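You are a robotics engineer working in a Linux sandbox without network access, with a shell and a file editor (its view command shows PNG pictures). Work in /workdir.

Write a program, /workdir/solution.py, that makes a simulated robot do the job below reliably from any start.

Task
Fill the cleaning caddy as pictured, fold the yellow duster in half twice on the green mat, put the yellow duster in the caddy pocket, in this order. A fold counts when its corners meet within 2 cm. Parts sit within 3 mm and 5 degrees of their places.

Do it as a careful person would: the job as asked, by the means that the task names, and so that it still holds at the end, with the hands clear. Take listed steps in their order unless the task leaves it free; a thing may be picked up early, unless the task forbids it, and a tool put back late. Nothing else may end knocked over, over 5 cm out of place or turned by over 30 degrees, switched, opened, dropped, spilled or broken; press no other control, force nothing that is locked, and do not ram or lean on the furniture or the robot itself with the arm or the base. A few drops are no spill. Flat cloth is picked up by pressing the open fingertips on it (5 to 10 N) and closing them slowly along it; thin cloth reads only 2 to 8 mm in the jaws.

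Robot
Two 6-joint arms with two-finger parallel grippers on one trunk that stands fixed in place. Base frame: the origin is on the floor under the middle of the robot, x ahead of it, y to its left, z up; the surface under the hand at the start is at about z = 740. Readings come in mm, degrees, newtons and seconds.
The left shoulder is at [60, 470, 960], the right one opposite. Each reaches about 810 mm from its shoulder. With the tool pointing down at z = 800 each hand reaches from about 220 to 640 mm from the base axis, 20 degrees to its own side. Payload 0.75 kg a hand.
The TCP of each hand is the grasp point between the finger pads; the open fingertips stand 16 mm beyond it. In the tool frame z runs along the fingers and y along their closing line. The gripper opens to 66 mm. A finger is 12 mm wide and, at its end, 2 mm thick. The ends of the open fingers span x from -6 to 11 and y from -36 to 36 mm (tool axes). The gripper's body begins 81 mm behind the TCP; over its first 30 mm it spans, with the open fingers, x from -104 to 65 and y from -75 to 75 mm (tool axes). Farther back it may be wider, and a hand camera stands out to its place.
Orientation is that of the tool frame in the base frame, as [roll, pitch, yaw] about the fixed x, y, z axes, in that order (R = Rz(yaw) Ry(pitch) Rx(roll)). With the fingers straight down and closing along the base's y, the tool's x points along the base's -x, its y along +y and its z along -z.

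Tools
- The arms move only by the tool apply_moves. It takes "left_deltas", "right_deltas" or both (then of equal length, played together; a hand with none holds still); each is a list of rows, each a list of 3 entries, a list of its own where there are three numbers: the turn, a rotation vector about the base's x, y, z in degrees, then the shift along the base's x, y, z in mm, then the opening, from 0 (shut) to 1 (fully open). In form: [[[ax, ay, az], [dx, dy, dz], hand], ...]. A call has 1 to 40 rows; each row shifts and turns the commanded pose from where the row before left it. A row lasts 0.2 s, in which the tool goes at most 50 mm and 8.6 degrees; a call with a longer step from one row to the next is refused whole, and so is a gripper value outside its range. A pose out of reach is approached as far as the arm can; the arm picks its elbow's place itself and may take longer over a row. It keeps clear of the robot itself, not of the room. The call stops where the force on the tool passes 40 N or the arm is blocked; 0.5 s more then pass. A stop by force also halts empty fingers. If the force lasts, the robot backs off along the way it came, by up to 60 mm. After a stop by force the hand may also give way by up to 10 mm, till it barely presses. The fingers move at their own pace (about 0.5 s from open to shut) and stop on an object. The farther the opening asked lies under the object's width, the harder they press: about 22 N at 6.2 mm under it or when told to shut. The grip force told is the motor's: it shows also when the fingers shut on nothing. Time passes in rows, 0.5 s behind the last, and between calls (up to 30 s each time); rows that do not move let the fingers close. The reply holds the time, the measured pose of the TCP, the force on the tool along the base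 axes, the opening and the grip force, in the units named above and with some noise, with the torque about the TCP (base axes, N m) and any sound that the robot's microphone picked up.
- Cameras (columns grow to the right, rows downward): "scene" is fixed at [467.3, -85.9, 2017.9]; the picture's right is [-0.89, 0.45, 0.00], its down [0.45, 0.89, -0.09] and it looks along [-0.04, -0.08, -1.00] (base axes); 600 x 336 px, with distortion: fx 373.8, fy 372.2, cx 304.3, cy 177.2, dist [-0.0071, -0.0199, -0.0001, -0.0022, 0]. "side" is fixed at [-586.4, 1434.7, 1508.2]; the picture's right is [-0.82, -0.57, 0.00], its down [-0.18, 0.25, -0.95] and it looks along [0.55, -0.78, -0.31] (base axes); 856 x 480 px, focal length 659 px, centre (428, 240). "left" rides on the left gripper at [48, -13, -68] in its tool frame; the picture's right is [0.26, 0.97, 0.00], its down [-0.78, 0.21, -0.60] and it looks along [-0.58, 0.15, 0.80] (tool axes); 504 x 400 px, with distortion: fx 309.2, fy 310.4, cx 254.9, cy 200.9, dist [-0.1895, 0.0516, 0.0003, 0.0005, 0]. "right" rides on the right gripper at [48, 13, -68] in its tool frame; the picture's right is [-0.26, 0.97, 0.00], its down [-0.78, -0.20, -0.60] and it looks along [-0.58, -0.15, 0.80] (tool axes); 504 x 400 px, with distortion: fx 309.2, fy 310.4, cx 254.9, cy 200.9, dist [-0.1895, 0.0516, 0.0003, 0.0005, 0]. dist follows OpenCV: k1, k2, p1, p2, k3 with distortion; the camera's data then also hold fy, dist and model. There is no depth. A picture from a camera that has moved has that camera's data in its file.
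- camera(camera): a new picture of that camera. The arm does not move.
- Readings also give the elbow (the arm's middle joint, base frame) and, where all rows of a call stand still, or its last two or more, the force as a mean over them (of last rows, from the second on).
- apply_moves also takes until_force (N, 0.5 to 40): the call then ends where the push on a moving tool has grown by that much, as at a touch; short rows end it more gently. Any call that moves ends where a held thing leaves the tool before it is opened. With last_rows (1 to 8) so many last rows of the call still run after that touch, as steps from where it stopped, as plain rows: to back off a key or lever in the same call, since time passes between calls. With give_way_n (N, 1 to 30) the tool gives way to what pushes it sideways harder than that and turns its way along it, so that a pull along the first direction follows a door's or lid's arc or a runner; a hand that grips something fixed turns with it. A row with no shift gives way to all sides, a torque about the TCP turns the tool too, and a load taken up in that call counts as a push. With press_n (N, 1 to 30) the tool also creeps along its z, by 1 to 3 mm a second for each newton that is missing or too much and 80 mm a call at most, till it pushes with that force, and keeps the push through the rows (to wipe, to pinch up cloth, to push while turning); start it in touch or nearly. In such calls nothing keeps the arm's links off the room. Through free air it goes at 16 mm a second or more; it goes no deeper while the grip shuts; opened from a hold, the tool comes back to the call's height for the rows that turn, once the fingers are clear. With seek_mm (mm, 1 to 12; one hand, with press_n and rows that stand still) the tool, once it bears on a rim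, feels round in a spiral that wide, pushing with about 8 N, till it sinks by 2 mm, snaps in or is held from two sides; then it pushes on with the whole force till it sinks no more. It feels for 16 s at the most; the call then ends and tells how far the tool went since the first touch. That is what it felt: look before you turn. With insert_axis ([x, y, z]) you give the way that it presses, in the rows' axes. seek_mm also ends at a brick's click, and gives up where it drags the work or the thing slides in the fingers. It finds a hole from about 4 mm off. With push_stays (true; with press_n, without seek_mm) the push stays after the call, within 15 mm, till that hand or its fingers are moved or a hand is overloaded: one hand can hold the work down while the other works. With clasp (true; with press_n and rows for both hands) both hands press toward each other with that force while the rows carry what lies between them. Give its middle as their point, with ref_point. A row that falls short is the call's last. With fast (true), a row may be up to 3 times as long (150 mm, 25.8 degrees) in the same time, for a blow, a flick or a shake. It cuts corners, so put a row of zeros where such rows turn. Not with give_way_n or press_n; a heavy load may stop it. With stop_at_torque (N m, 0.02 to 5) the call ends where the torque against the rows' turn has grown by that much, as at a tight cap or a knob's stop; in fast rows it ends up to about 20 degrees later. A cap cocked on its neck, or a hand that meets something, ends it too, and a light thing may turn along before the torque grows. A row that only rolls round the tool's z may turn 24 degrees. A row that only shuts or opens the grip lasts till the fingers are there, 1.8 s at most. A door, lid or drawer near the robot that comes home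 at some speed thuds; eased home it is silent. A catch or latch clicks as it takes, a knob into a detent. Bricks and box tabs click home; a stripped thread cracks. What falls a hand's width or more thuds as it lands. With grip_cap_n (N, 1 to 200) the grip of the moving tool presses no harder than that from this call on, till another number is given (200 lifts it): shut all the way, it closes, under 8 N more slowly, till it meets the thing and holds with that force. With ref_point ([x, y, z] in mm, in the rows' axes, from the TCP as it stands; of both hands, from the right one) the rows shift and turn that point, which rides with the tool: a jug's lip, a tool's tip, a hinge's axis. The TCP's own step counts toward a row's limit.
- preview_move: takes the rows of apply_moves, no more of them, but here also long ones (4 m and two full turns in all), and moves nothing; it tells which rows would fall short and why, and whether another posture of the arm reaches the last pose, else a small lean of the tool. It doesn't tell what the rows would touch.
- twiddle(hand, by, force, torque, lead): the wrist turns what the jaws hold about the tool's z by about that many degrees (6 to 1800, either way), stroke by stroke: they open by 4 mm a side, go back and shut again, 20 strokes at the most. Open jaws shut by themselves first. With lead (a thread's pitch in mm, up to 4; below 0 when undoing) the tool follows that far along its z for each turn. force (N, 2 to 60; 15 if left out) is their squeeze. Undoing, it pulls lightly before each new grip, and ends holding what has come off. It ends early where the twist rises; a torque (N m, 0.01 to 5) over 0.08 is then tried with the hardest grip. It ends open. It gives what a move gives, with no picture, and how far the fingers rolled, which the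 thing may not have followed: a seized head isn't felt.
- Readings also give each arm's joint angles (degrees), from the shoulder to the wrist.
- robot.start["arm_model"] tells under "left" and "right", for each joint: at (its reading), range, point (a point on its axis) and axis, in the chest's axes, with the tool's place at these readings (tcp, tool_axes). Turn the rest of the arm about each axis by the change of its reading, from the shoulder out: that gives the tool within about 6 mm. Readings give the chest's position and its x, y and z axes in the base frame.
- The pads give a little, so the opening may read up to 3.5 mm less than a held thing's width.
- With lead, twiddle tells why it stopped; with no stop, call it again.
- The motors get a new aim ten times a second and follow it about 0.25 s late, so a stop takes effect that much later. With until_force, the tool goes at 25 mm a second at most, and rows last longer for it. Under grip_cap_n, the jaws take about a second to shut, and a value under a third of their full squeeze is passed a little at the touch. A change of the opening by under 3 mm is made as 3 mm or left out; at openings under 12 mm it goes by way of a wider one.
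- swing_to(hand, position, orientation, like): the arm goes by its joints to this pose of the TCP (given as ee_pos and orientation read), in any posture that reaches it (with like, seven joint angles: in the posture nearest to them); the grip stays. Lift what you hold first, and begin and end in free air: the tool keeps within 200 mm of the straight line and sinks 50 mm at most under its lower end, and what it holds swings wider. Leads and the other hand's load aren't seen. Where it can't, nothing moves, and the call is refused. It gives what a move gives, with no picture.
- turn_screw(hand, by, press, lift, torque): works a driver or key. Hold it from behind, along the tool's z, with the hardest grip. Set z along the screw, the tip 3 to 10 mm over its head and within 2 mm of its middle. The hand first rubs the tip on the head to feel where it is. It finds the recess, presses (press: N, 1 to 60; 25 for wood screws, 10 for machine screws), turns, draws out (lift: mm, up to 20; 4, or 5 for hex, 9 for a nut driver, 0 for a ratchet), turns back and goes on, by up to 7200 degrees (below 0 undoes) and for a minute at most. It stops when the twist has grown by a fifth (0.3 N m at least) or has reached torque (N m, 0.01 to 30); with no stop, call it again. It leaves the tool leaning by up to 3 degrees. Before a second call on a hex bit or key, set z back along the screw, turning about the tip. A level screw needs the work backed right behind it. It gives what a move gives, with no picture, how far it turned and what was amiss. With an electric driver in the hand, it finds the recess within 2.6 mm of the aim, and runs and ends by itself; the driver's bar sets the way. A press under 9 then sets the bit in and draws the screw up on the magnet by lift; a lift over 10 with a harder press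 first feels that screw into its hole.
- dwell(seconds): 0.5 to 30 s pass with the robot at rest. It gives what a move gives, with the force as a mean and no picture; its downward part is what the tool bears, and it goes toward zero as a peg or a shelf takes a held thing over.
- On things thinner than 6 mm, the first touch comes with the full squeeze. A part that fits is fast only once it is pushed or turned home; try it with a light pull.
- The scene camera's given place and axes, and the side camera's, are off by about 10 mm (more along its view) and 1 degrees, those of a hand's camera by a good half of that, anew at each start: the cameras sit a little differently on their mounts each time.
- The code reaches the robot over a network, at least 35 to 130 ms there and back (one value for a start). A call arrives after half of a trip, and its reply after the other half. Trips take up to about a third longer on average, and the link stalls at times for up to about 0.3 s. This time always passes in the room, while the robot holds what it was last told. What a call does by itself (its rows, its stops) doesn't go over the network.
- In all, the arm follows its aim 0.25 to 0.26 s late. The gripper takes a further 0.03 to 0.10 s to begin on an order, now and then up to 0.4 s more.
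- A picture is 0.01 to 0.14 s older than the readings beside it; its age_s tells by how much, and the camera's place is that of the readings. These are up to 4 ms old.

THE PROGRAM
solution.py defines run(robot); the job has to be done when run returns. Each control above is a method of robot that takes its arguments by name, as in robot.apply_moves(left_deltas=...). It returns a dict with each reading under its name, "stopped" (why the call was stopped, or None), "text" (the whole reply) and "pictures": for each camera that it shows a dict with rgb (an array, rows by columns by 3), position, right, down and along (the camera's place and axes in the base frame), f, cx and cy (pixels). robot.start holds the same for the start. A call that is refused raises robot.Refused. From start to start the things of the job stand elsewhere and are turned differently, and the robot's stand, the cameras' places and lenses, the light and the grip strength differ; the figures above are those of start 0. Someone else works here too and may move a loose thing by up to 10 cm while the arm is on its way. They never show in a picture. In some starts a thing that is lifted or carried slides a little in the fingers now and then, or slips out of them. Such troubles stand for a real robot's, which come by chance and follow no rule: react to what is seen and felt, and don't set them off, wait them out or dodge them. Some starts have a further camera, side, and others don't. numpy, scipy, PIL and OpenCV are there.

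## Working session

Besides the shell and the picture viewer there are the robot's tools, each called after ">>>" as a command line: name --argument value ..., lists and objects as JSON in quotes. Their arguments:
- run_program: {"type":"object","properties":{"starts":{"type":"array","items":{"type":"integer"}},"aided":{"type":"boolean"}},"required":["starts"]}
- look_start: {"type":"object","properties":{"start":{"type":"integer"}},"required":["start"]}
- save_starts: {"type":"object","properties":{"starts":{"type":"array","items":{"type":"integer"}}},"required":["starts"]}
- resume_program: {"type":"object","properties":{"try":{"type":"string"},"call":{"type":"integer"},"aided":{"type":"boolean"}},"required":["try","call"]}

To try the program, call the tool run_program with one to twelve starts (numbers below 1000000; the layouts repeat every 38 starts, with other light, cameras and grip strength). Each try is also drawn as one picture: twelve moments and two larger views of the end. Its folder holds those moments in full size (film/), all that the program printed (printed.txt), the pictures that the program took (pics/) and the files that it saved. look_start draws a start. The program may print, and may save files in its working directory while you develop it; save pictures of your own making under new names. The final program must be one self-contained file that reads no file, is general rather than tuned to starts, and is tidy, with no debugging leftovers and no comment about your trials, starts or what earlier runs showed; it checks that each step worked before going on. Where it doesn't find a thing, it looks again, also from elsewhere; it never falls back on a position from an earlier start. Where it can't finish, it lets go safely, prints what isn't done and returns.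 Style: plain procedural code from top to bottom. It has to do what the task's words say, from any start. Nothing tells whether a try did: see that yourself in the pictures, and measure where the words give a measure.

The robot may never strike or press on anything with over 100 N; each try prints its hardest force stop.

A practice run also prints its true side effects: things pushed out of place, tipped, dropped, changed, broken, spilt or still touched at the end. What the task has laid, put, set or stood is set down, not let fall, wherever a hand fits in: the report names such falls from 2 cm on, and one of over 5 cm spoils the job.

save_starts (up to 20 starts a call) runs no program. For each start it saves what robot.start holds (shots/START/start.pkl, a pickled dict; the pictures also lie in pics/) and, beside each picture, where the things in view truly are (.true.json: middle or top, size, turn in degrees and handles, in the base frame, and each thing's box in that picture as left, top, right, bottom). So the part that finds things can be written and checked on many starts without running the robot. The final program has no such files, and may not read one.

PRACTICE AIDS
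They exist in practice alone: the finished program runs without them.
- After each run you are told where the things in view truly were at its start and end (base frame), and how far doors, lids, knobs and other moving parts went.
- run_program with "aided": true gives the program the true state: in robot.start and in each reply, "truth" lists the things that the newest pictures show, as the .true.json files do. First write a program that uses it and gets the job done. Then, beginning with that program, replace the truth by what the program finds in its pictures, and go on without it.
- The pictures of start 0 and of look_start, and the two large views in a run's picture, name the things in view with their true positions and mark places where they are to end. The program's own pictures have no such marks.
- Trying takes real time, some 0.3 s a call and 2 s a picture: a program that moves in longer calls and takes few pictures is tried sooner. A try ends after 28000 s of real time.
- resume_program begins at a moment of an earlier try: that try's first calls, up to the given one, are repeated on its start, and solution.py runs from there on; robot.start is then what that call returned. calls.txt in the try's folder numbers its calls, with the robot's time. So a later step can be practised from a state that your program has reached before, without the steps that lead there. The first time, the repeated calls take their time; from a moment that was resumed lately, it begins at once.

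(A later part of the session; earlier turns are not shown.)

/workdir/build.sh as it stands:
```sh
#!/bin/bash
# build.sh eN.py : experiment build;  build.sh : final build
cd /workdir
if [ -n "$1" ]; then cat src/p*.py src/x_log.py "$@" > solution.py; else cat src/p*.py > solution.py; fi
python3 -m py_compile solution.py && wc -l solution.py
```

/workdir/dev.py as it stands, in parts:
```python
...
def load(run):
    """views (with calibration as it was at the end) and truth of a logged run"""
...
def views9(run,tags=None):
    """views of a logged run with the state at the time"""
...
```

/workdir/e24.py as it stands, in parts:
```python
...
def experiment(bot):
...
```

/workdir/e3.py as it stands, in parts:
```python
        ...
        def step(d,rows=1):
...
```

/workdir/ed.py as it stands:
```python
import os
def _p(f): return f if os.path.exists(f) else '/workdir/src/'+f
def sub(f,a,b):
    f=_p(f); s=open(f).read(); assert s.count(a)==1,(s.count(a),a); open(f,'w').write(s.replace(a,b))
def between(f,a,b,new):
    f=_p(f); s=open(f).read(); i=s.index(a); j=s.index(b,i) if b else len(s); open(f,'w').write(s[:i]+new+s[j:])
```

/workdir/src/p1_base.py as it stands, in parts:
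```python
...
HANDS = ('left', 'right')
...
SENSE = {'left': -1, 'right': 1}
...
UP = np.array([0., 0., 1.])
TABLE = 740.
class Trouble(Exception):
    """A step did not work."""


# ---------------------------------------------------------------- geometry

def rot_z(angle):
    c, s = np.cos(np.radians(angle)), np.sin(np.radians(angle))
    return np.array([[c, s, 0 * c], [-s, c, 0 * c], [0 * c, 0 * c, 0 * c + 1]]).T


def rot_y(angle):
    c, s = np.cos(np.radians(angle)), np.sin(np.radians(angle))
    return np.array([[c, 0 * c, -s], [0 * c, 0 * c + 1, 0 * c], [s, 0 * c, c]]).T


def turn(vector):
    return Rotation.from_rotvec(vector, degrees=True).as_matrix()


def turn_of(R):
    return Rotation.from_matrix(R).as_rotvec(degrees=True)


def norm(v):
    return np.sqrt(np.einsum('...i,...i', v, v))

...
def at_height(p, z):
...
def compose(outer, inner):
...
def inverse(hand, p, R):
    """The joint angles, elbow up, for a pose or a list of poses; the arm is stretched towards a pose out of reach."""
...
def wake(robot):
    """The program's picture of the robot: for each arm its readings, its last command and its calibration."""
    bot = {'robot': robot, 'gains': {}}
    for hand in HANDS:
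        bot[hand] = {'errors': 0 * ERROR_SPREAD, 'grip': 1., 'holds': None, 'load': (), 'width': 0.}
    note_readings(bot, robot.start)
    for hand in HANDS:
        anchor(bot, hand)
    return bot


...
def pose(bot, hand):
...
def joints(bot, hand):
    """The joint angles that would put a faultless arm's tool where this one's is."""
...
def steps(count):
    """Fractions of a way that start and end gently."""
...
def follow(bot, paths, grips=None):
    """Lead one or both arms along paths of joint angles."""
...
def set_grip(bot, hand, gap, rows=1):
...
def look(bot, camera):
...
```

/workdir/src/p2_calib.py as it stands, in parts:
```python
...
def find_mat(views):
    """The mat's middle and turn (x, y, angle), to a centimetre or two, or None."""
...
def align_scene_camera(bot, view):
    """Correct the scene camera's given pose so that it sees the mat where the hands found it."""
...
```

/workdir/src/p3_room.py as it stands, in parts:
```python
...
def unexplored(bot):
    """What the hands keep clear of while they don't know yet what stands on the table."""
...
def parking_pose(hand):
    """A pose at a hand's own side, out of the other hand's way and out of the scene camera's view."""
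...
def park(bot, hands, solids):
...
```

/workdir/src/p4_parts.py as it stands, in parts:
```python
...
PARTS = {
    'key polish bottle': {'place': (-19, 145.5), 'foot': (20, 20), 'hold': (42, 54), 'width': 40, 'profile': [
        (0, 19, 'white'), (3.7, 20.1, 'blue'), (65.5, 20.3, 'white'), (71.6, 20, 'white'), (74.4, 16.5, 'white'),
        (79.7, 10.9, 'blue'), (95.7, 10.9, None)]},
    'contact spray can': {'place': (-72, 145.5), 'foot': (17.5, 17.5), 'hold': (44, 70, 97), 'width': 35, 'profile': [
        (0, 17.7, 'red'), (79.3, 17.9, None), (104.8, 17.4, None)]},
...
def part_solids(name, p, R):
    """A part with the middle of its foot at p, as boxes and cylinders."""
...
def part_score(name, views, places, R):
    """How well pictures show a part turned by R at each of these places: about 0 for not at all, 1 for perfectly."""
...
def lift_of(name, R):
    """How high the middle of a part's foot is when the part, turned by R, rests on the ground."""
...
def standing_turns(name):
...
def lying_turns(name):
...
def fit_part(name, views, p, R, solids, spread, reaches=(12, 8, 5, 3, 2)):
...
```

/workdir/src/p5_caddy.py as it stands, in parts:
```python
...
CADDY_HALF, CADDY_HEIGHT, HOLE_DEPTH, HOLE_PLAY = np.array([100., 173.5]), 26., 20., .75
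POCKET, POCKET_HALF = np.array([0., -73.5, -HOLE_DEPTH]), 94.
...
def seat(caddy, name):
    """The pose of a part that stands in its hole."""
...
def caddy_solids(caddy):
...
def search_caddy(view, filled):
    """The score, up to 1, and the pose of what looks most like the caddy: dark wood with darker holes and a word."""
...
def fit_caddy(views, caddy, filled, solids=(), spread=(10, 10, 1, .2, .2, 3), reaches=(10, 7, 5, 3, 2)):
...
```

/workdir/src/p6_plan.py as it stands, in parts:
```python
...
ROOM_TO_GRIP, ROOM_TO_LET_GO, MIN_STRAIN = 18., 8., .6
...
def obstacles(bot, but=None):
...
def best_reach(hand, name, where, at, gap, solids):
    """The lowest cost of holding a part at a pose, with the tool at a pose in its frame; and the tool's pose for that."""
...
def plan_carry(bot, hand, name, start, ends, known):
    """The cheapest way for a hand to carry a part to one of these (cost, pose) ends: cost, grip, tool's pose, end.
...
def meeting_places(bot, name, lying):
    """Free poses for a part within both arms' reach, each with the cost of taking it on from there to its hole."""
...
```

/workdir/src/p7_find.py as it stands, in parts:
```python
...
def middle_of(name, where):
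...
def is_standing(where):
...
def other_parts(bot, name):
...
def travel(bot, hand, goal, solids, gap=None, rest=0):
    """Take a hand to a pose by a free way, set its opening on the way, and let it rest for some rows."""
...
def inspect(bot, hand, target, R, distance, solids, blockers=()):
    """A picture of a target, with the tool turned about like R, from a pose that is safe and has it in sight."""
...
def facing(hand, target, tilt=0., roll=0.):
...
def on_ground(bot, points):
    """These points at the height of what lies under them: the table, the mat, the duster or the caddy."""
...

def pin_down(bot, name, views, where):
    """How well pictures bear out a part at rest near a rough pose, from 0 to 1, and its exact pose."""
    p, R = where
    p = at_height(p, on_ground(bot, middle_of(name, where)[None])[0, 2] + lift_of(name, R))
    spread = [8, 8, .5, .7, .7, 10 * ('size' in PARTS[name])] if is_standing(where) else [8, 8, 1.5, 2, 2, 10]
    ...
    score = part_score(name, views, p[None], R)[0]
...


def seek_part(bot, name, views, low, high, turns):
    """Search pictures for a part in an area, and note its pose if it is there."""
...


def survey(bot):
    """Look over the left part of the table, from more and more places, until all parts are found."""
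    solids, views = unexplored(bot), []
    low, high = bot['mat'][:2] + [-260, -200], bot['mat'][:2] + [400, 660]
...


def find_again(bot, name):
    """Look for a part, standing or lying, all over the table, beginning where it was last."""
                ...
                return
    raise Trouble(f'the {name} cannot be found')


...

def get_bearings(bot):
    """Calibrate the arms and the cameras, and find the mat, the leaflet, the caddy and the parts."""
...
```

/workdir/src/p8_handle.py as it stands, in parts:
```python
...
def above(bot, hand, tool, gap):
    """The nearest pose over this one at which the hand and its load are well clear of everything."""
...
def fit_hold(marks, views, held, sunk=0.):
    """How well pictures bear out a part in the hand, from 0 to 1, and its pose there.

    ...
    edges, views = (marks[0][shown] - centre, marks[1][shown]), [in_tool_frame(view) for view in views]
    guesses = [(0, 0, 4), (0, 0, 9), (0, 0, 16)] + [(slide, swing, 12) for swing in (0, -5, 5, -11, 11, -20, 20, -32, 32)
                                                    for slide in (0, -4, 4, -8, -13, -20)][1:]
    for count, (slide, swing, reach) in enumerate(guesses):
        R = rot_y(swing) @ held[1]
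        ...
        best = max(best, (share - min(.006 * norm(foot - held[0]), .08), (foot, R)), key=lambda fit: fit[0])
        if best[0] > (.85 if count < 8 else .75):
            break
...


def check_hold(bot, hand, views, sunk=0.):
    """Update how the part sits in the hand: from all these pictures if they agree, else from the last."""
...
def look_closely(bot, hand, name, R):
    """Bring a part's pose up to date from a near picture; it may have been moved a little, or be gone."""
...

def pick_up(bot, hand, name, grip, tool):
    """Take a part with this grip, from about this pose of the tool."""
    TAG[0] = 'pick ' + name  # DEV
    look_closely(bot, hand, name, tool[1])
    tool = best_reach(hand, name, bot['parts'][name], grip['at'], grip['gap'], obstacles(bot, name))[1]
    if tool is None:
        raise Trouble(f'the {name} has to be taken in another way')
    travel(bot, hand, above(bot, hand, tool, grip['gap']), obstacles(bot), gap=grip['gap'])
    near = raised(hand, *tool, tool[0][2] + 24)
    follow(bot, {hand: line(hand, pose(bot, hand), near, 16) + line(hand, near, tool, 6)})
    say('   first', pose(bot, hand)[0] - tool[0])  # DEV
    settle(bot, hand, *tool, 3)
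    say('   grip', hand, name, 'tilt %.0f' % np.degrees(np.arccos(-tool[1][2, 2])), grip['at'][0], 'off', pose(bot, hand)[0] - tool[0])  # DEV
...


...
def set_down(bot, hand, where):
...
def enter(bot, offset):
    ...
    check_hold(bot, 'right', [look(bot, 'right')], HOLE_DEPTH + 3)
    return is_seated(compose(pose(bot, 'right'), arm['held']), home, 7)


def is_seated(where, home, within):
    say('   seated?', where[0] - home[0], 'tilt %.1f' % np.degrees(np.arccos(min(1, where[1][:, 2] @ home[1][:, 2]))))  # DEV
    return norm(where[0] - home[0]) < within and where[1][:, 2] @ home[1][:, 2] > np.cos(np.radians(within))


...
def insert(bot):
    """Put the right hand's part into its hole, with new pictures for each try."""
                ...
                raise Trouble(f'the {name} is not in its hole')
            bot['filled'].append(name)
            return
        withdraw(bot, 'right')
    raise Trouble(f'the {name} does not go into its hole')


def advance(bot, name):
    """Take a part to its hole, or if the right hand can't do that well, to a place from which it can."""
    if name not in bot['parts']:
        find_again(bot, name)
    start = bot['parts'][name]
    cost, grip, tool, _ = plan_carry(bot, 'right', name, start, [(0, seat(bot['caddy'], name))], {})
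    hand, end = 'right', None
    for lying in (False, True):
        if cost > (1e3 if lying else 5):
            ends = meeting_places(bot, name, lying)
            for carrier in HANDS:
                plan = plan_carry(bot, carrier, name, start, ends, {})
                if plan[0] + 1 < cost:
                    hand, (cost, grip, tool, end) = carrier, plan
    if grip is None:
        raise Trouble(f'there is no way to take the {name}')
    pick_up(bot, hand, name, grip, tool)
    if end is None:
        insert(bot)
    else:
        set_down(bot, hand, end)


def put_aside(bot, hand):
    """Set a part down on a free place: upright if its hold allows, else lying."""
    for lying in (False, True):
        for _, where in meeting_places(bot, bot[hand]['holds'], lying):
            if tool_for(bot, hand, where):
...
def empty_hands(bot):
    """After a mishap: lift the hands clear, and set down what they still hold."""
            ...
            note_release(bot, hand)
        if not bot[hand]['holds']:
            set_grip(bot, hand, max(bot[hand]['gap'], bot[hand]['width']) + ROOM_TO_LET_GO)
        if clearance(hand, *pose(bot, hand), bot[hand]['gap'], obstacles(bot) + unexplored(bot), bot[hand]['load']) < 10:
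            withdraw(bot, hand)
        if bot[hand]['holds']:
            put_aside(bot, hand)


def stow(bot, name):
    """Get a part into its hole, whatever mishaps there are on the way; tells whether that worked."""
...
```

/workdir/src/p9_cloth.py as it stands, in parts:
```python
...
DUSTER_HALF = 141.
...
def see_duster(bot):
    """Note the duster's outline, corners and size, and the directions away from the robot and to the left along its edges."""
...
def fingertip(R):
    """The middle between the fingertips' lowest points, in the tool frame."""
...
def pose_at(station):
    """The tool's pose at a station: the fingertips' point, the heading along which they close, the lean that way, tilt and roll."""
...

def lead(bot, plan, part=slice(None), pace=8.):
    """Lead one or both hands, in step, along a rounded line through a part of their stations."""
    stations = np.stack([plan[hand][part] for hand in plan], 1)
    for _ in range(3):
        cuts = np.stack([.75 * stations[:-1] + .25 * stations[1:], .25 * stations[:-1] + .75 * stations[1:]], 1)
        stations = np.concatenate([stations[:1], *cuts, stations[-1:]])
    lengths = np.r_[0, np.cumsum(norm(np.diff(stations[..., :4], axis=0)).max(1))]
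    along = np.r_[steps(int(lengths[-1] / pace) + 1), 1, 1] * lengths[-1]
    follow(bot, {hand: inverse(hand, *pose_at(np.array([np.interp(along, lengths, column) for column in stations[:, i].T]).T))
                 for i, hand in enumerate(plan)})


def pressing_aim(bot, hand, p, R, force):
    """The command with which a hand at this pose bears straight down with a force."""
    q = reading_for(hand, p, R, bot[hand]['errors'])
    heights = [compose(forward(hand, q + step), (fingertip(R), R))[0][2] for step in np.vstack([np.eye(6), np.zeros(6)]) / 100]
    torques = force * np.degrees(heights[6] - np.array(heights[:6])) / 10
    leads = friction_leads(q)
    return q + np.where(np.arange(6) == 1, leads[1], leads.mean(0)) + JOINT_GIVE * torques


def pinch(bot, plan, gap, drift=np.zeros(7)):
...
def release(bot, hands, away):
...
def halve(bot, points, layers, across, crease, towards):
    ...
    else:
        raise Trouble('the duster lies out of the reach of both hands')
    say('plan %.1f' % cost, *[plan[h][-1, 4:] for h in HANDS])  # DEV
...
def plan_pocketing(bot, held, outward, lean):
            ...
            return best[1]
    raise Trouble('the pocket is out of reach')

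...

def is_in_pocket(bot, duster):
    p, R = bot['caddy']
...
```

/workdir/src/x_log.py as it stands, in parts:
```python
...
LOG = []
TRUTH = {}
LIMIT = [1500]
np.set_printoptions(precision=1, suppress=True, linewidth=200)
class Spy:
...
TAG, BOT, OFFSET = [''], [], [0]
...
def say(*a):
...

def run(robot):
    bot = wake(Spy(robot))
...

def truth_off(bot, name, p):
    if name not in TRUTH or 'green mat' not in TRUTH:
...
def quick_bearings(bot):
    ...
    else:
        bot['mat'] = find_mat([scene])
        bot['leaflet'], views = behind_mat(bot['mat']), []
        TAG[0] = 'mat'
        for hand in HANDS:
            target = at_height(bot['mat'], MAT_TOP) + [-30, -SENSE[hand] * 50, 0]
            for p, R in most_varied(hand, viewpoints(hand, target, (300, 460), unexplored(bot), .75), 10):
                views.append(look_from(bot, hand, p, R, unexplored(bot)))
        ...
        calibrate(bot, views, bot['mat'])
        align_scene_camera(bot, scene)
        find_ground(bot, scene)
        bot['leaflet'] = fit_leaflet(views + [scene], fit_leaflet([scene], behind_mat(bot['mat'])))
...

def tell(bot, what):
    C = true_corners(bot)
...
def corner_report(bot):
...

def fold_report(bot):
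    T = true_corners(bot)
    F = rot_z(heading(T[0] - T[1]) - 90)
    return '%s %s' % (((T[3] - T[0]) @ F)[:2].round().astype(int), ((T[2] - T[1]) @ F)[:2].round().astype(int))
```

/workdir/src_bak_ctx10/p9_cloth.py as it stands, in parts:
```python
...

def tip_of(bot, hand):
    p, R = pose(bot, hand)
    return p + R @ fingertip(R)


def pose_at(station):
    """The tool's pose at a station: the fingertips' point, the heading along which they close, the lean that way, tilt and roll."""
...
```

View /workdir/v/a.png

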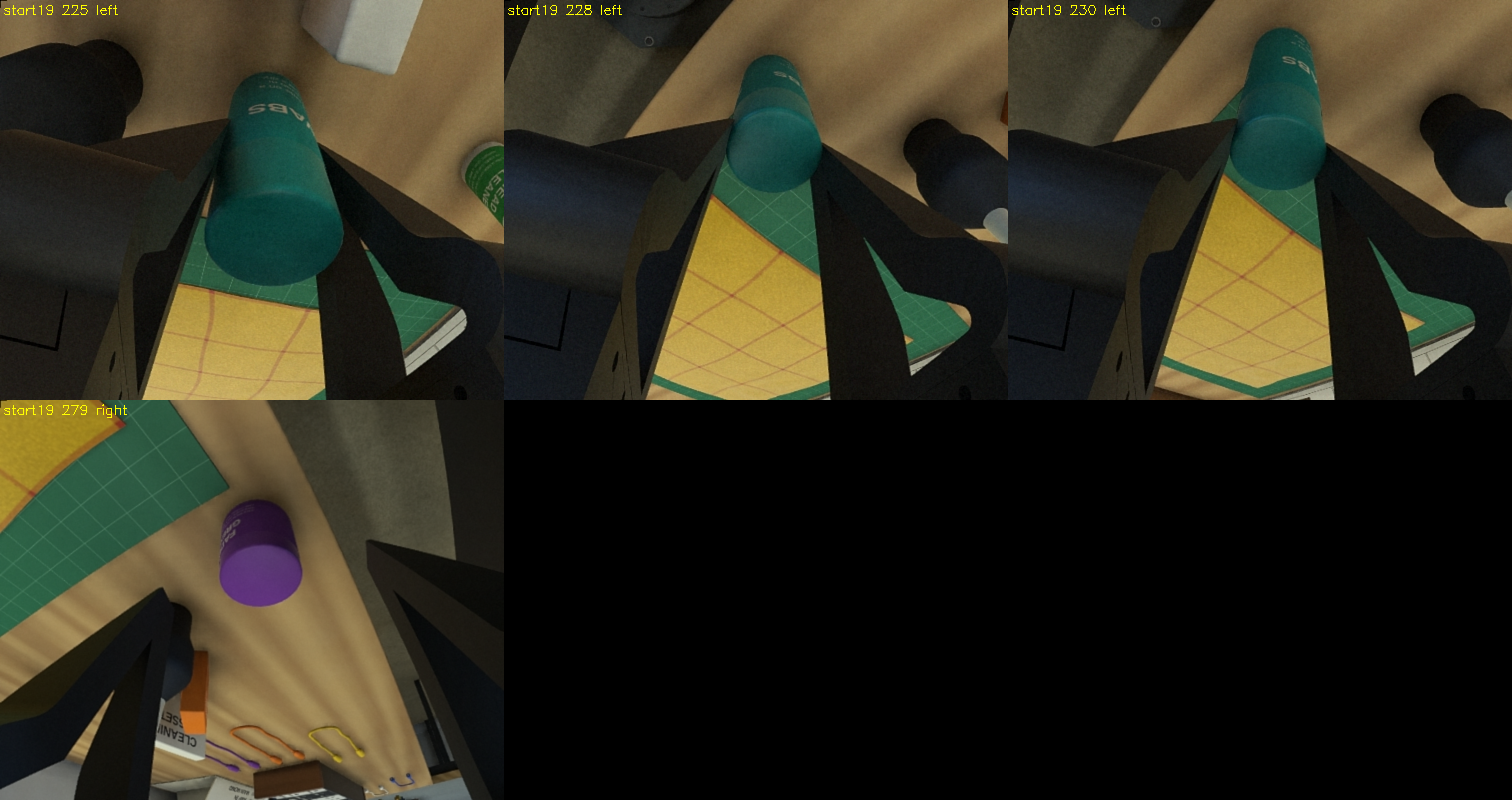

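```bash
cd /workdir && cat > /tmp/e2.py <<'EOF'
from ed import *
f='p1_base.py'
sub(f,'''    """A step did not work."""
''','''    """A step did not work."""


class DeadEnd(Trouble):
    """A step did not work, and wouldn't if it were repeated."""


def persist(step, recover, tries):
    """Repeat a step till it tells that its work is done, recovering after each mishap; tells whether it got done."""
    mishap = False
    for _ in range(tries):
        try:
            if mishap:
                recover()
            mishap = False
            if step():
                return True
        except Trouble as trouble:
            print(f'Mishap: {trouble}')
            say('TROUBLE', trouble)  # DEV
            mishap = True
            if isinstance(trouble, DeadEnd):
                break
    return False
''')
f='p7_find.py'
between(f,"def pin_down","def seek_part",'''def resting_poses(bot, name, where):
    """How a part can rest near a rough pose, each with the spread for a fit: on the ground, or seated or cocked in its hole."""
    (p, R), part, middle, home = where, PARTS[name], middle_of(name, where), seat(bot['caddy'], name)
    found = [(at_height(p, on_ground(bot, middle[None])[0, 2] + lift_of(name, R)), R,
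              [8, 8, .5, .7, .7, 10 * ('size' in part)] if is_standing(where) else [8, 8, 1.5, 2, 2, 10])]
    if norm((middle - home[0])[:2]) < 40:
        found.append((*home, [2, 2, 2, 1, 1, 1]))
        for lean, towards in product((6, 12, 20), range(0, 360, 90 if 'size' in part else 45)):
            sunk = norm(rot_z(towards)[:2, 0] * part['foot']) * np.sin(np.radians(lean))
            found.append((home[0] + (HOLE_DEPTH - sunk) * UP, home[1] @ rot_z(towards) @ rot_y(lean) @ rot_z(-towards), [3] * 6))
    return found


def pin_down(bot, name, views, where):
    """How well pictures bear out a part at rest near a rough pose, from 0 to 1, and its exact pose."""
    blockers, best = other_parts(bot, name) + caddy_solids(bot['caddy']), (-1, None)
    for p, R, spread in resting_poses(bot, name, where):
        p, R, in_sight, share = fit_part(name, views, p, R, blockers, spread)
        score = part_score(name, views, p[None], R)[0]
        say('   pin', name, p, 'n %d share %.2f score %.2f' % (in_sight, share, score), truth_off(bot, name, middle_of(name, (p, R))))  # DEV
        best = max(best, (share * (in_sight > 20 and score > .15), (p, R)), key=lambda fit: fit[0])
    return best


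''')
sub(f,"    raise Trouble(f'the {name} cannot be found')","    raise DeadEnd(f'the {name} cannot be found')")
sub(f,"""    bot['mat'] = find_mat([scene])
""","""    bot['mat'] = find_mat([scene])
    if bot['mat'] is None:
        bot['mat'] = find_mat([scene] + [look_ahead(bot, hand) for hand in HANDS])
    if bot['mat'] is None:
        raise Trouble('the mat cannot be found')
""")
sub(f,"def get_bearings(bot):",'''def look_ahead(bot, hand):
    """A picture of the middle of the table, from a hand's own side."""
    target = np.array([470., -SENSE[hand] * 60, TABLE])
    view = inspect(bot, hand, target, facing(hand, target), 420, unexplored(bot))
    park(bot, [hand], unexplored(bot))
    return view


def get_bearings(bot):''')
sub(f,"""    align_scene_camera(bot, scene)
""","""    if np.median(misfit) > 1:
        raise Trouble("the hands' pictures of the mat don't agree")
    align_scene_camera(bot, scene)
""")
sub(f,"""    survey(bot)
""","""    survey(bot)
    return True
""")
f='p8_handle.py'
sub(f,"""    guesses = [(0, 0, 4), (0, 0, 9), (0, 0, 16)] + [(slide, swing, 12) for swing in (0, -5, 5, -11, 11, -20, 20, -32, 32)
                                                    for slide in (0, -4, 4, -8, -13, -20)][1:]
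""","""    guesses = [(0, 0, 4), (0, 0, 9), (0, 0, 16)] + [(slide, 0, 12) for slide in (-4, 4, -8, -13, -20, -28, -37, -47)]
    guesses += product((0, -4, 4, -8, -13, -20, -30), (-5, 5, -11, 11, -20, 20, -32, 32), [12])
""")
sub(f,"(.85 if count < 8 else .75)","(.85 if count < 11 else .75)")
between(f,"def pick_up","    near = raised",'''def pick_up(bot, hand, name, grip, tool):
    """Take a part with this grip, from about this pose of the tool."""
    TAG[0] = 'pick ' + name  # DEV
    for _ in range(2):
        look_closely(bot, hand, name, tool[1])
        tool = best_reach(hand, name, bot['parts'][name], grip['at'], grip['gap'], obstacles(bot, name))[1]
        if tool is None:
            raise Trouble(f'the {name} has to be taken in another way')
        travel(bot, hand, above(bot, hand, tool, grip['gap']), obstacles(bot), gap=grip['gap'])
        if is_still_there(bot, hand, name):
            break
''')
sub(f,"def pick_up(",'''def is_still_there(bot, hand, name):
    """A last glance before the fingers go down around a part."""
    old = bot['parts'][name]
    p, R, in_sight, share = fit_part(name, [look(bot, hand)], *old, other_parts(bot, name), [4, 4, 1, 1, 1, 3], (12, 8, 5, 3))
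    say('   glance', p - old[0], 'n %d share %.2f' % (in_sight, share))  # DEV
    return share > .45 and norm(p - old[0]) < 6


def pick_up(''')
sub(f,"return is_seated(compose(pose(bot, 'right'), arm['held']), home, 7)","return is_seated(compose(pose(bot, 'right'), arm['held']), home, 7)")
sub(f,"np.cos(np.radians(within))","np.cos(np.radians(4))")
between(f,"def advance","def put_aside",'''def advance(bot, name):
    """Take a part to its hole, or if the right hand can't do that well, to a place from which it can; tells if it is in."""
    if name not in bot['parts']:
        find_again(bot, name)
    start = bot['parts'][name]
    if is_seated(start, seat(bot['caddy'], name), 4):
        return True
    cost, grip, tool, _ = plan_carry(bot, 'right', name, start, [(0, seat(bot['caddy'], name))], {})
    hand, end = 'right', None
    for lying in (False, True):
        if cost > (1e3 if lying else 5):
            ends = meeting_places(bot, name, lying)
            for carrier in HANDS if ends else ():
                plan = plan_carry(bot, carrier, name, start, ends, {})
                if plan[0] + 1 < cost:
                    hand, (cost, grip, tool, end) = carrier, plan
    if grip is None:
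        raise DeadEnd(f'there is no way to take the {name}')
    pick_up(bot, hand, name, grip, tool)
    if end is None:
        insert(bot)
    else:
        set_down(bot, hand, end)
    return end is None


''')
sub(f,"""            bot['filled'].append(name)
            return
""","""            return
""")
sub(f,"    say('   seated?', where[0] - home[0], 'tilt %.1f' % np.degrees(np.arccos(min(1, where[1][:, 2] @ home[1][:, 2]))))  # DEV",
"    norm(where[0] - home[0]) < 50 and say('   seated?', where[0] - home[0], 'tilt %.1f' % np.degrees(np.arccos(min(1, where[1][:, 2] @ home[1][:, 2]))))  # DEV")
between(f,"def stow",None,'''def fill_caddy(bot):
    """Get the parts into their holes; one that can't be had at its turn is tried again at the end."""
    for name in [*PARTS] * 2:
        name in bot['filled'] or say('==', name)  # DEV
        if name not in bot['filled']:
            if persist(lambda: advance(bot, name), lambda: empty_hands(bot), 9):
                bot['filled'].append(name)
            elif not persist(lambda: empty_hands(bot), lambda: None, 3):
                return
''')
sub(f,"""        if bot[hand]['holds']:
            put_aside(bot, hand)
""","""        if bot[hand]['holds']:
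            put_aside(bot, hand)
    return True
""")
f='p9_cloth.py'
between(f,"def lead(","def pressing_aim",'''def lead(bot, plan, part=slice(None), pace=8.):
    """Lead one or both hands, in step, along a rounded line through a part of their stations; after a stop, go on once."""
    stations = np.stack([plan[hand][part] for hand in plan], 1)
    for _ in range(3):
        cuts = np.stack([.75 * stations[:-1] + .25 * stations[1:], .25 * stations[:-1] + .75 * stations[1:]], 1)
        stations = np.concatenate([stations[:1], *cuts, stations[-1:]])
    lengths = np.r_[0, np.cumsum(norm(np.diff(stations[..., :4], axis=0)).max(1))]
    along = np.r_[steps(int(lengths[-1] / pace) + 1), 1, 1] * lengths[-1]
    paths = {hand: inverse(hand, *pose_at(np.array([np.interp(along, lengths, column) for column in stations[:, i].T]).T))
             for i, hand in enumerate(plan)}
    try:
        follow(bot, paths)
    except Trouble as trouble:
        say('lead stopped', trouble)  # DEV
        if min(bot[hand]['gap'] for hand in plan) < 1:
            raise
        reached = np.argmin(sum(norm(paths[hand] - joints(bot, hand)) for hand in plan))
        follow(bot, {hand: paths[hand][reached:] for hand in plan})


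''')
sub(f,"raise Trouble('the duster lies out of the reach of both hands')","raise DeadEnd('the duster lies out of the reach of both hands')")
sub(f,"raise Trouble('the pocket is out of reach')","raise DeadEnd('the pocket is out of reach')")
between(f,"def is_in_pocket",None,'''def overhang(bot, points):
    """How far the outermost of these points lies beyond the pocket's walls; below 0 if all are inside."""
    p, R = bot['caddy']
    return np.abs((points - p) @ R - POCKET)[..., :2].max() - POCKET_HALF


def free_hands(bot):
    """After a mishap: let go of the duster, and lift the hands."""
    low = [hand for hand in HANDS if norm(pose(bot, hand)[0] - parking_pose(hand)[0]) > 50]
    if low:
        release(bot, low, np.zeros(3))


def advance_duster(bot):
    """Fold the duster or put it away, going by how large it looks; tells if it lies folded in the pocket."""
    duster = see_duster(bot)
    layers = 4 * DUSTER_HALF ** 2 / duster['area']
    say('R', corner_report(bot), 'overhang %.0f' % overhang(bot, duster['outline']))  # DEV
    if overhang(bot, duster['outline'].mean(0)) < 0:
        if layers < 2.7 or overhang(bot, duster['outline']) > 10:
            raise DeadEnd('the duster does not lie neatly in the pocket')
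        return True
    TAG[0] = 'yellow duster %d' % (1 if layers < 1.4 else 2 if layers < 2.7 else 3)  # DEV
    (fold_once if layers < 1.4 else fold_again if layers < 2.7 else put_in_pocket)(bot, duster)
    return False


# ---------------------------------------------------------------- the job

def rest(bot):
    """Leave both hands empty and parked."""
    empty_hands(bot)
    park(bot, HANDS, obstacles(bot) + unexplored(bot))
    return True


def run(robot):
    bot = wake(robot)
    BOT.append(bot)  # DEV
    if not persist(lambda: get_bearings(bot), lambda: None, 3):
        print('Not done: the caddy is not filled, and the duster is neither folded nor put away.')
        return
    fill_caddy(bot)
    missing = [name for name in PARTS if name not in bot['filled']]
    if missing:
        print(f'Not done: the caddy lacks the {", the ".join(missing)}; the duster is neither folded nor put away.')
    elif persist(lambda: advance_duster(bot), lambda: free_hands(bot), 10):
        print('Done: the caddy is filled, and the duster lies folded in its pocket.')
    else:
        print('Not done: the duster does not lie folded in the pocket.')
    persist(lambda: rest(bot), lambda: None, 3)
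''')
sub('p1_base.py',"    bot = {'robot': robot, 'gains': {}}","    bot = {'robot': robot, 'gains': {}, 'misses': 0}")
f='x_log.py'
between(f,"def run(robot):","def truth_off",'''real_run = run


def run(robot):
    try:
        if 'experiment' in globals():
            BOT.append(wake(Spy(robot)))
            experiment(BOT[0])
        else:
            real_run(Spy(robot))
    except Exception:
        say(traceback.format_exc())
        print(traceback.format_exc()[-100:])
    finally:
        pickle.dump({k: v for k, v in BOT[0].items() if k != 'robot'}, open('bot.pkl', 'wb'))
        pickle.dump(LOG, open('log.pkl', 'wb'))


''')
sub(f,"def tell(bot, what):","""def tip_of(bot, hand):
    p, R = pose(bot, hand)
    return p + R @ fingertip(R)


def tell(bot, what):""")
sub(f,"def fold_report(bot):\n","def fold_report(bot):\n    if not TRUTH:\n        return ''\n")
EOF
PYTHONPATH=. python3 /tmp/e2.py && echo "" > e0.py && ./build.sh e0.py; cat t_hold.py | head -40
```

```text
2199 solution.py
from dev import *
import time
H=pickle.load(open('v/hold.pkl','rb'))
def tilt(R): return np.degrees(np.arccos(min(1,abs(R[2,2]))))
def evaluate(keys,verbose=True):
    E=[]; t0=time.time()
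    for c in H:
        if not any(k in c['name'] for k in keys) or not c['views']: continue
        v=c['views'][0]; v={**v,'rgb':v['rgb'].astype(np.float32)}
        held,marks=marks_on(c['name'],v,c['prior']); o='%d %s'%(len(marks[0]),np.round(held[0]-c['prior'][0],1))
        for v in c['views'][:9]:
            v={**v,'rgb':v['rgb'].astype(np.float32)}; T=v['truth']
            if T is None or T['foot_top_z'][0]<762 and c['hand']=='right': continue
            share,new=fit_hold(marks,[v],held)
            d=new[0]-held[0]; sw=turn_of(new[1]@held[1].T)[1]
            if share>.45: held=new
            w=compose(v['tool'],held); te=tilt(w[1])-T['tilt']; ze=middle_of(c['name'],w)[2]-T['centre'][2]
            o+=' | %.2f d%.1f s%.0f te%.0f z%.0f'%(share,norm(d),sw,te,ze); E.append((share,abs(te),abs(ze)))
        if verbose and o: print(c['run'][2:3],c['run'][9:],c['n'],c['name'].split()[1][:4],c['hand'][0],o)
    E=np.array(E); print(len(E),'share',np.percentile(E[:,0],[5,50]),'tilt',np.percentile(E[:,1],[50,90,100]),'z',np.percentile(E[:,2],[50,90,100]),'%.2fs'%((time.time()-t0)/len(E)))
if __name__=='__main__': evaluate(sys.argv[1:])
```

```bash
cd /workdir && cat > t_new.py <<'EOF'
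from dev import *
import time
V=views9('035_start19',('set swab',))
for v in V:
    a=v['bot']['left']; t=time.time()
    held=V[0]['bot']['left']['held']
    s,h=fit_hold(a['marks'],[v],held); print(v['n'],s,h[0]-held[0],turn_of(h[1]@held[1].T),time.time()-t)
V=views9('035_start20')
for v in V:
    if v['n'] in (298,300):
        a=v['bot'][v['camera']]; held=a['held']; t=time.time()
        s,h=fit_hold(a['marks'],[v],held); print(v['n'],s,h[0]-held[0],turn_of(h[1]@held[1].T),time.time()-t, v['truth'].get(a['holds'],{}).get('centre'), v['truth'].get(a['holds'],{}).get('tilt'))
EOF
python3 t_new.py; grep -n "" runs/035_start20/say.txt | sed -n '/\[28[0-9] /,/\[325 /p' | cut -c1-170 | head -30; tail -22 runs/036_start13/say.txt | cut -c1-170
```

```text
228 0.7469230769230769 [ 0.28  0.84 39.42] [-0.41 -0.13  0.01] 2.139357328414917
230 0.7853846153846155 [15.36  0.64 36.2 ] [-0.3   9.96  0.03] 2.05340576171875
298 0.6955102040816327 [ 2.94  0.04 45.04] [-0.    6.12  0.  ] 2.0242438316345215 [308.0, 49.0, 778.0] 5
300 0.6751020408163265 [ 8.93 -0.03 36.4 ] [-0.02 11.59 -0.  ] 2.024510145187378 [310.0, 46.0, 778.0] 10
133:[280 567s]    down [0.5 0.7 0.1] [1.  0.4 1.2]
134:[281 567s]    held fader grease pot gap 41.6 [ 1.  -0.1 -1.2] [-0.   0.5 -0. ] share 0.85
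135:[281 567s]    seated? [-0.8  0.6  1.1] tilt 0.7
136:[283 571s]    END fader grease pot ([600.0, -414.0, 769.0], 0, 'caddy', [515.0, -436.0, 753.0])
137:[284 571s]    check fader grease pot n 65 share 0.95
138:[284 571s]    seated? [-0.5 -0.9 -0.7] tilt 0.5
139:[284 571s] == head cleaner bottle
140:[287 583s]    pin head cleaner bottle [392.8 393.7 740. ] n 104 share 0.92 score 0.49 TRUTH [0.4 0.2] tilt 0
141:[289 586s]    first [ 3.2 -0.8  1.2]
142:[290 587s]    grip left head cleaner bottle tilt 1 [ 2.5  0.  38. ] off [ 1.  -0.3  0.2]
143:[293 589s]    marks 98 [-0.6 -0.  -0.7] [-0.1 -0.1  0. ]
144:[295 593s] TROUBLE stopped in row 8 (left hand): the held thing left the tool; the commanded pose is now the measured one
145:[297 594s] !! MOVED dust blower [383.0, 169.0, 794.0] [344.0, 109.0, 764.0] 82 during apply_moves set head cleaner bottle
146:[298 603s]    held head cleaner bottle gap 14.2 [-0.8  0.2 -1.1] [-0.1 -1.7 -0. ] share 0.46
147:[300 606s]    held head cleaner bottle gap 14.6 [1.5 0.  1.5] [0.  1.3 0. ] share 0.52
148:[301 613s]    set [304.1  52.5 742. ] off [  9.3 -16.4  32.9] [-0.5  0.6 32.8]
149:[302 613s] !! MOVED dust blower [344.0, 109.0, 764.0] [339.0, 112.0, 764.0] 82 during apply_moves set head cleaner bottle
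150:[307 632s]    pin head cleaner bottle [307.3  48.9 741.9] n 110 share 0.88 score 0.47 TRUTH [0.9 0.1] tilt 0
151:[309 635s]    first [ 2.5  0.3 -1.3]
152:[309 635s]    grip right head cleaner bottle tilt 11 [ 2.5  0.  42.4] off [ 2.5  0.3 -1.3]
153:[312 638s]    marks 84 [ 2.  -1.   0.1] [ 0.4  0.3 -0.1]
154:[315 645s]    held head cleaner bottle gap 25.4 [ 0.   0.  -0.1] [ 0.  -0.1  0. ] share 0.94
155:[315 645s]    caddy [ 0.5  0.1 -0.1] n 137 share 0.98
156:[317 647s]    held head cleaner bottle gap 25.4 [ 0.   0.  -0.1] [ 0. -0. -0.] share 0.95
157:[317 647s]    caddy [ 0.  -0.1  0. ] n 102 share 0.98
158:[323 654s]    IN [0. 0.] [ 1.3  0.7 -3.2] [ 1.4 -0.2 -1.3  1.5] [ 0.7 -0.5 -3.1 -3.5] [ 1.  -0.5 -0.6 -2.2] [ 0.1 -0.7 -1.9  0.8] [-0.1 -0.5 -2.2  0.7]
159:[324 655s]    down [ 0.6 -0.6 -1.1] [-6.4 -1.6  5.5]
160:[325 655s]    held head cleaner bottle gap 25.4 [-0.4  0.  -0. ] [ 0.  -0.5 -0. ] share 0.88
    ~~~~~~~~~~^^^^^
  File "solution.py", line 2128, in experiment
    stow(bot, name)
    ~~~~^^^^^^^^^^^
  File "solution.py", line 1632, in stow
    advance(bot, name)
    ~~~~~~~^^^^^^^^^^^
  File "solution.py", line 1581, in advance
    find_again(bot, name)
    ~~~~~~~~~~^^^^^^^^^^^
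  File "solution.py", line 1204, in find_again
    views = [inspect(bot, hand, spot, facing(hand, spot, 0, roll), 300, solids) for roll in (-40, 40)]
             ~~~~~~~^^^^^^^^^^^^^^^^^^^^^^^^^^^^^^^^^^^^^^^^^^^^^^^^^^^^^^^^^^^
  File "solution.py", line 1141, in inspect
    return look(bot, hand)
  File "solution.py", line 318, in look
    return view_of(bot, camera, bot['robot'].camera(camera=camera)['pictures'][camera])
                                ~~~~~~~~~~~~~~~~~~~^^^^^^^^^^^^^^^
  File "solution.py", line 1978, in call
    raise SystemError('time cap')
SystemError: time cap
```

```bash
cd /workdir && cat > /tmp/e3.py <<'EOF'
from ed import *
sub('p8_handle.py',"""        if not bot[hand]['holds']:
            set_grip(bot, hand, max(bot[hand]['gap'], bot[hand]['width']) + ROOM_TO_LET_GO)
""","""        if bot[hand]['holds']:
            check_hold(bot, hand, [look(bot, hand)])
        else:
            set_grip(bot, hand, max(bot[hand]['gap'], bot[hand]['width']) + ROOM_TO_LET_GO)
""")
EOF
PYTHONPATH=. python3 /tmp/e3.py; grep -n "" runs/036_start13/say.txt | sed -n '/\[130 /,/\[160 /p' | cut -c1-170 | head -30; cat > t_new.py <<'EOF'
from dev import *
import time
V=views9('036_start13'); G=pickle.load(open('runs/036_start13/bot.pkl','rb'))['ground']
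name='cleaning cassette box'
V=[v for v in V if 130<v['n']<150]; print([v['n'] for v in V])
for a,b in zip(V,V[1:]):
    bot=b['bot']; bot['ground']=G; t=time.time()
    if bot['right']['holds']: continue
    bot['parts'].pop(name,None)
    c=seat(bot['caddy'],name)[0]
    ok=seek_part(bot,name,[a,b],c[:2]-150,c[:2]+150,standing_turns(name)+lying_turns(name))
    T=b['truth'].get(name,{})
    print(a['n'],b['n'],ok,ok and (middle_of(name,bot['parts'][name]),np.degrees(np.arccos(bot['parts'][name][1][2,2]))),T.get('centre'),T.get('tilt'),time.time()-t)
    if ok: print(plan_carry(bot,'right',name,bot['parts'][name],[(0,seat(bot['caddy'],name))],{})[:2])
EOF
python3 t_new.py
```

```text
72:[130 240s]    held cleaning cassette box gap 12.6 [-4.5  0.  -4.1] [-0.  -6.4  0. ] share 0.59
73:[130 240s]    seated? [ 2.1 -0.7  5.4] tilt 6.4
74:[132 250s]    END cleaning cassette box ([461.0, -430.0, 788.0], 11, 'caddy', [493.0, -381.0, 753.0])
75:[133 250s]    check cleaning cassette box n 60 share 0.43
76:[135 252s]    check cleaning cassette box n 108 share 0.31
77:[137 257s]    check cleaning cassette box n 128 share 0.38
78:[137 257s] TROUBLE the cleaning cassette box is not in its hole
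79:[143 266s]    pin cleaning cassette box [ 466.4 -427.3  765.7] n 340 share 0.34 score 0.62 TRUTH [-0.2 -1. ] tilt 11
80:[143 266s]    pin cleaning cassette box [ 466.4 -427.3  765.7] n 340 share 0.34 score 0.62 TRUTH [-0.2 -1. ] tilt 11
81:[147 278s]    pin cleaning cassette box [ 467.4 -428.9  765.7] n 319 share 0.39 score 0.64 TRUTH [ 0.4 -2.5] tilt 11
82:[147 278s]    pin cleaning cassette box [ 467.4 -428.9  765.7] n 319 share 0.39 score 0.64 TRUTH [ 0.4 -2.5] tilt 11
83:[151 289s]    pin cleaning cassette box [ 469.1 -478.2  817.1] n 58 share 0.57 score 0.40 TRUTH [ 14.1 -19.6] tilt 11
84:[153 297s]    pin cleaning cassette box [ 469.4 -477.9  817.1] n 170 share 0.25 score 0.02 TRUTH [ 14.  -19.2] tilt 11
85:[153 297s]    pin cleaning cassette box [ 455.  -366.7  819.7] n 118 share 0.52 score 0.43 TRUTH [-1.6 28.7] tilt 11
86:[153 297s] TROUBLE the cleaning cassette box is not where it was
87:[160 309s]    pin cleaning cassette box [ 466.5 -427.9  765.9] n 337 share 0.44 score 0.65 TRUTH [-0.1 -1.3] tilt 11
[133, 135, 137, 141, 143, 145, 147, 149]
133 135 True (array([ 466.09, -426.94,  787.56]), np.float64(11.57707289410678)) [461.0, -430.0, 788.0] 11 6.452410697937012
(np.float64(1.831160652497908), {'at': (array([-23.5,   0. ,  58. ]), array([[-1.,  0.,  0.],
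       [ 0.,  1.,  0.],
       [-0.,  0., -1.]])), 'width': 14, 'cost': 0.725, 'gap': 32.0})
135 137 True (array([ 465.8 , -427.23,  787.58]), np.float64(11.162077869605948)) [461.0, -430.0, 788.0] 11 6.273453950881958
(np.float64(1.8306211868478288), {'at': (array([-23.5,   0. ,  58. ]), array([[-1.,  0.,  0.],
       [ 0.,  1.,  0.],
       [-0.,  0., -1.]])), 'width': 14, 'cost': 0.725, 'gap': 32.0})
137 141 True (array([ 465.74, -427.29,  788.48]), np.float64(10.973498651744627)) [461.0, -430.0, 788.0] 11 5.837487459182739
(np.float64(1.8094853816876972), {'at': (array([-23.5,   0. ,  58. ]), array([[-1.,  0.,  0.],
       [ 0.,  1.,  0.],
       [-0.,  0., -1.]])), 'width': 14, 'cost': 0.725, 'gap': 32.0})
141 143 True (array([ 465.91, -427.24,  788.26]), np.float64(11.340415919137005)) [461.0, -430.0, 788.0] 11 5.507014751434326
(np.float64(1.8070384176349685), {'at': (array([-23.5,   0. ,  58. ]), array([[-1.,  0.,  0.],
       [ 0.,  1.,  0.],
       [-0.,  0., -1.]])), 'width': 14, 'cost': 0.725, 'gap': 32.0})
143 145 True (array([ 465.96, -427.25,  788.36]), np.float64(11.190517144469073)) [461.0, -430.0, 788.0] 11 5.270976305007935
(np.float64(1.8096504531325042), {'at': (array([-23.5,   0. ,  58. ]), array([[-1.,  0.,  0.],
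       [ 0.,  1.,  0.],
       [-0.,  0., -1.]])), 'width': 14, 'cost': 0.725, 'gap': 32.0})
145 147 True (array([ 465.86, -427.29,  788.55]), np.float64(11.137231548420342)) [461.0, -430.0, 788.0] 11 5.932655334472656
(np.float64(1.8090395968972557), {'at': (array([-23.5,   0. ,  58. ]), array([[-1.,  0.,  0.],
       [ 0.,  1.,  0.],
       [-0.,  0., -1.]])), 'width': 14, 'cost': 0.725, 'gap': 32.0})
147 149 True (array([ 465.86, -427.44,  788.71]), np.float64(10.91028979068265)) [461.0, -430.0, 788.0] 11 6.7377610206604
(np.float64(1.8048540634623855), {'at': (array([-23.5,   0. ,  58. ]), array([[-1.,  0.,  0.],
       [ 0.,  1.,  0.],
       [-0.,  0., -1.]])), 'width': 14, 'cost': 0.725, 'gap': 32.0})
```

```bash
cd /workdir && cat > t_new.py <<'EOF'
from dev import *
import time
rng=np.random.default_rng(0)
for s in (1,4,7,8,9,12,14,15,19,22):
    V=[v for v in views9(f'035_start{s}',('yellow duster',)) if v['camera']=='scene']
    if not V: continue
    o=''
    for v in (V[-3],V[-1]):
        bot=v['bot']; bl=other_parts(bot,None)
        p,R,n,sh=fit_caddy([v],bot['caddy'],bot['filled'],bl,(3,3,.7,.1,.1,.7),(3,2))
        o+=' | n%d %.2f d%.1f :'%(n,sh,norm(p-bot['caddy'][0]))
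        for k in range(4):
            d=rot_z(rng.uniform(0,360))[:,0]*rng.uniform(25,80)
            c=(bot['caddy'][0]+d,bot['caddy'][1])
            p,R,n,sh=fit_caddy([v],c,bot['filled'],[s for nm in bot['filled'] for s in part_solids(nm,*seat(c,nm))],(3,3,.7,.1,.1,.7),(3,2)); o+=' %.2f'%sh
        sc,c=search_caddy(v,bot['filled']); o+=' search %.2f %.0f'%(sc,norm(c[0]-bot['caddy'][0]))
    print(s,o)
EOF
python3 t_new.py
```

```text
1  | n72 0.92 d4.4 : 0.29 0.49 0.42 0.29 search 0.82 12 | n58 0.93 d8.5 : 0.38 0.67 0.79 0.53 search 0.51 19
4  | n91 0.60 d1.8 : 0.18 0.36 0.46 0.26 search 0.77 18 | n91 0.62 d2.0 : 0.30 0.37 0.19 0.26 search 0.65 178
7  | n89 0.61 d2.4 : 0.44 0.58 0.24 0.49 search 0.83 16 | n89 0.63 d2.4 : 0.36 0.39 0.33 0.30 search 0.66 150
8  | n95 0.72 d4.9 : 0.36 0.35 0.52 0.55 search 0.80 18 | n97 0.75 d4.6 : 0.44 0.48 0.40 0.59 search 0.65 146
9  | n136 0.71 d1.7 : 0.49 0.48 0.39 0.23 search 0.81 6 | n145 0.29 d1.8 : 0.29 0.45 0.20 0.29 search 0.51 30
12  | n108 0.68 d3.9 : 0.19 0.26 0.37 0.38 search 0.73 8 | n111 0.69 d3.9 : 0.36 0.37 0.30 0.37 search 0.55 377
14  | n185 0.32 d0.4 : 0.32 0.37 0.29 0.30 search 0.68 2 | n184 0.34 d0.1 : 0.31 0.28 0.37 0.32 search 0.69 3
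15  | n144 0.55 d2.8 : 0.52 0.28 0.49 0.45 search 0.64 16 | n145 0.50 d2.9 : 0.31 0.39 0.48 0.36 search 0.52 305
19  | n114 0.67 d1.2 : 0.40 0.32 0.31 0.49 search 0.77 25 | n114 0.64 d1.6 : 0.35 0.45 0.32 0.44 search 0.77 25
22  | n144 0.62 d2.4 : 0.46 0.41 0.47 0.54 search 0.80 1 | n147 0.61 d2.3 : 0.55 0.51 0.38 0.48 search 0.80 1
```

```bash
cd /workdir && ./build.sh e0.py && sed -i 's/^LIMIT = \[1500\]/LIMIT = [1700]/' src/x_log.py && ./build.sh e0.py
```

```text
2201 solution.py
2201 solution.py
```

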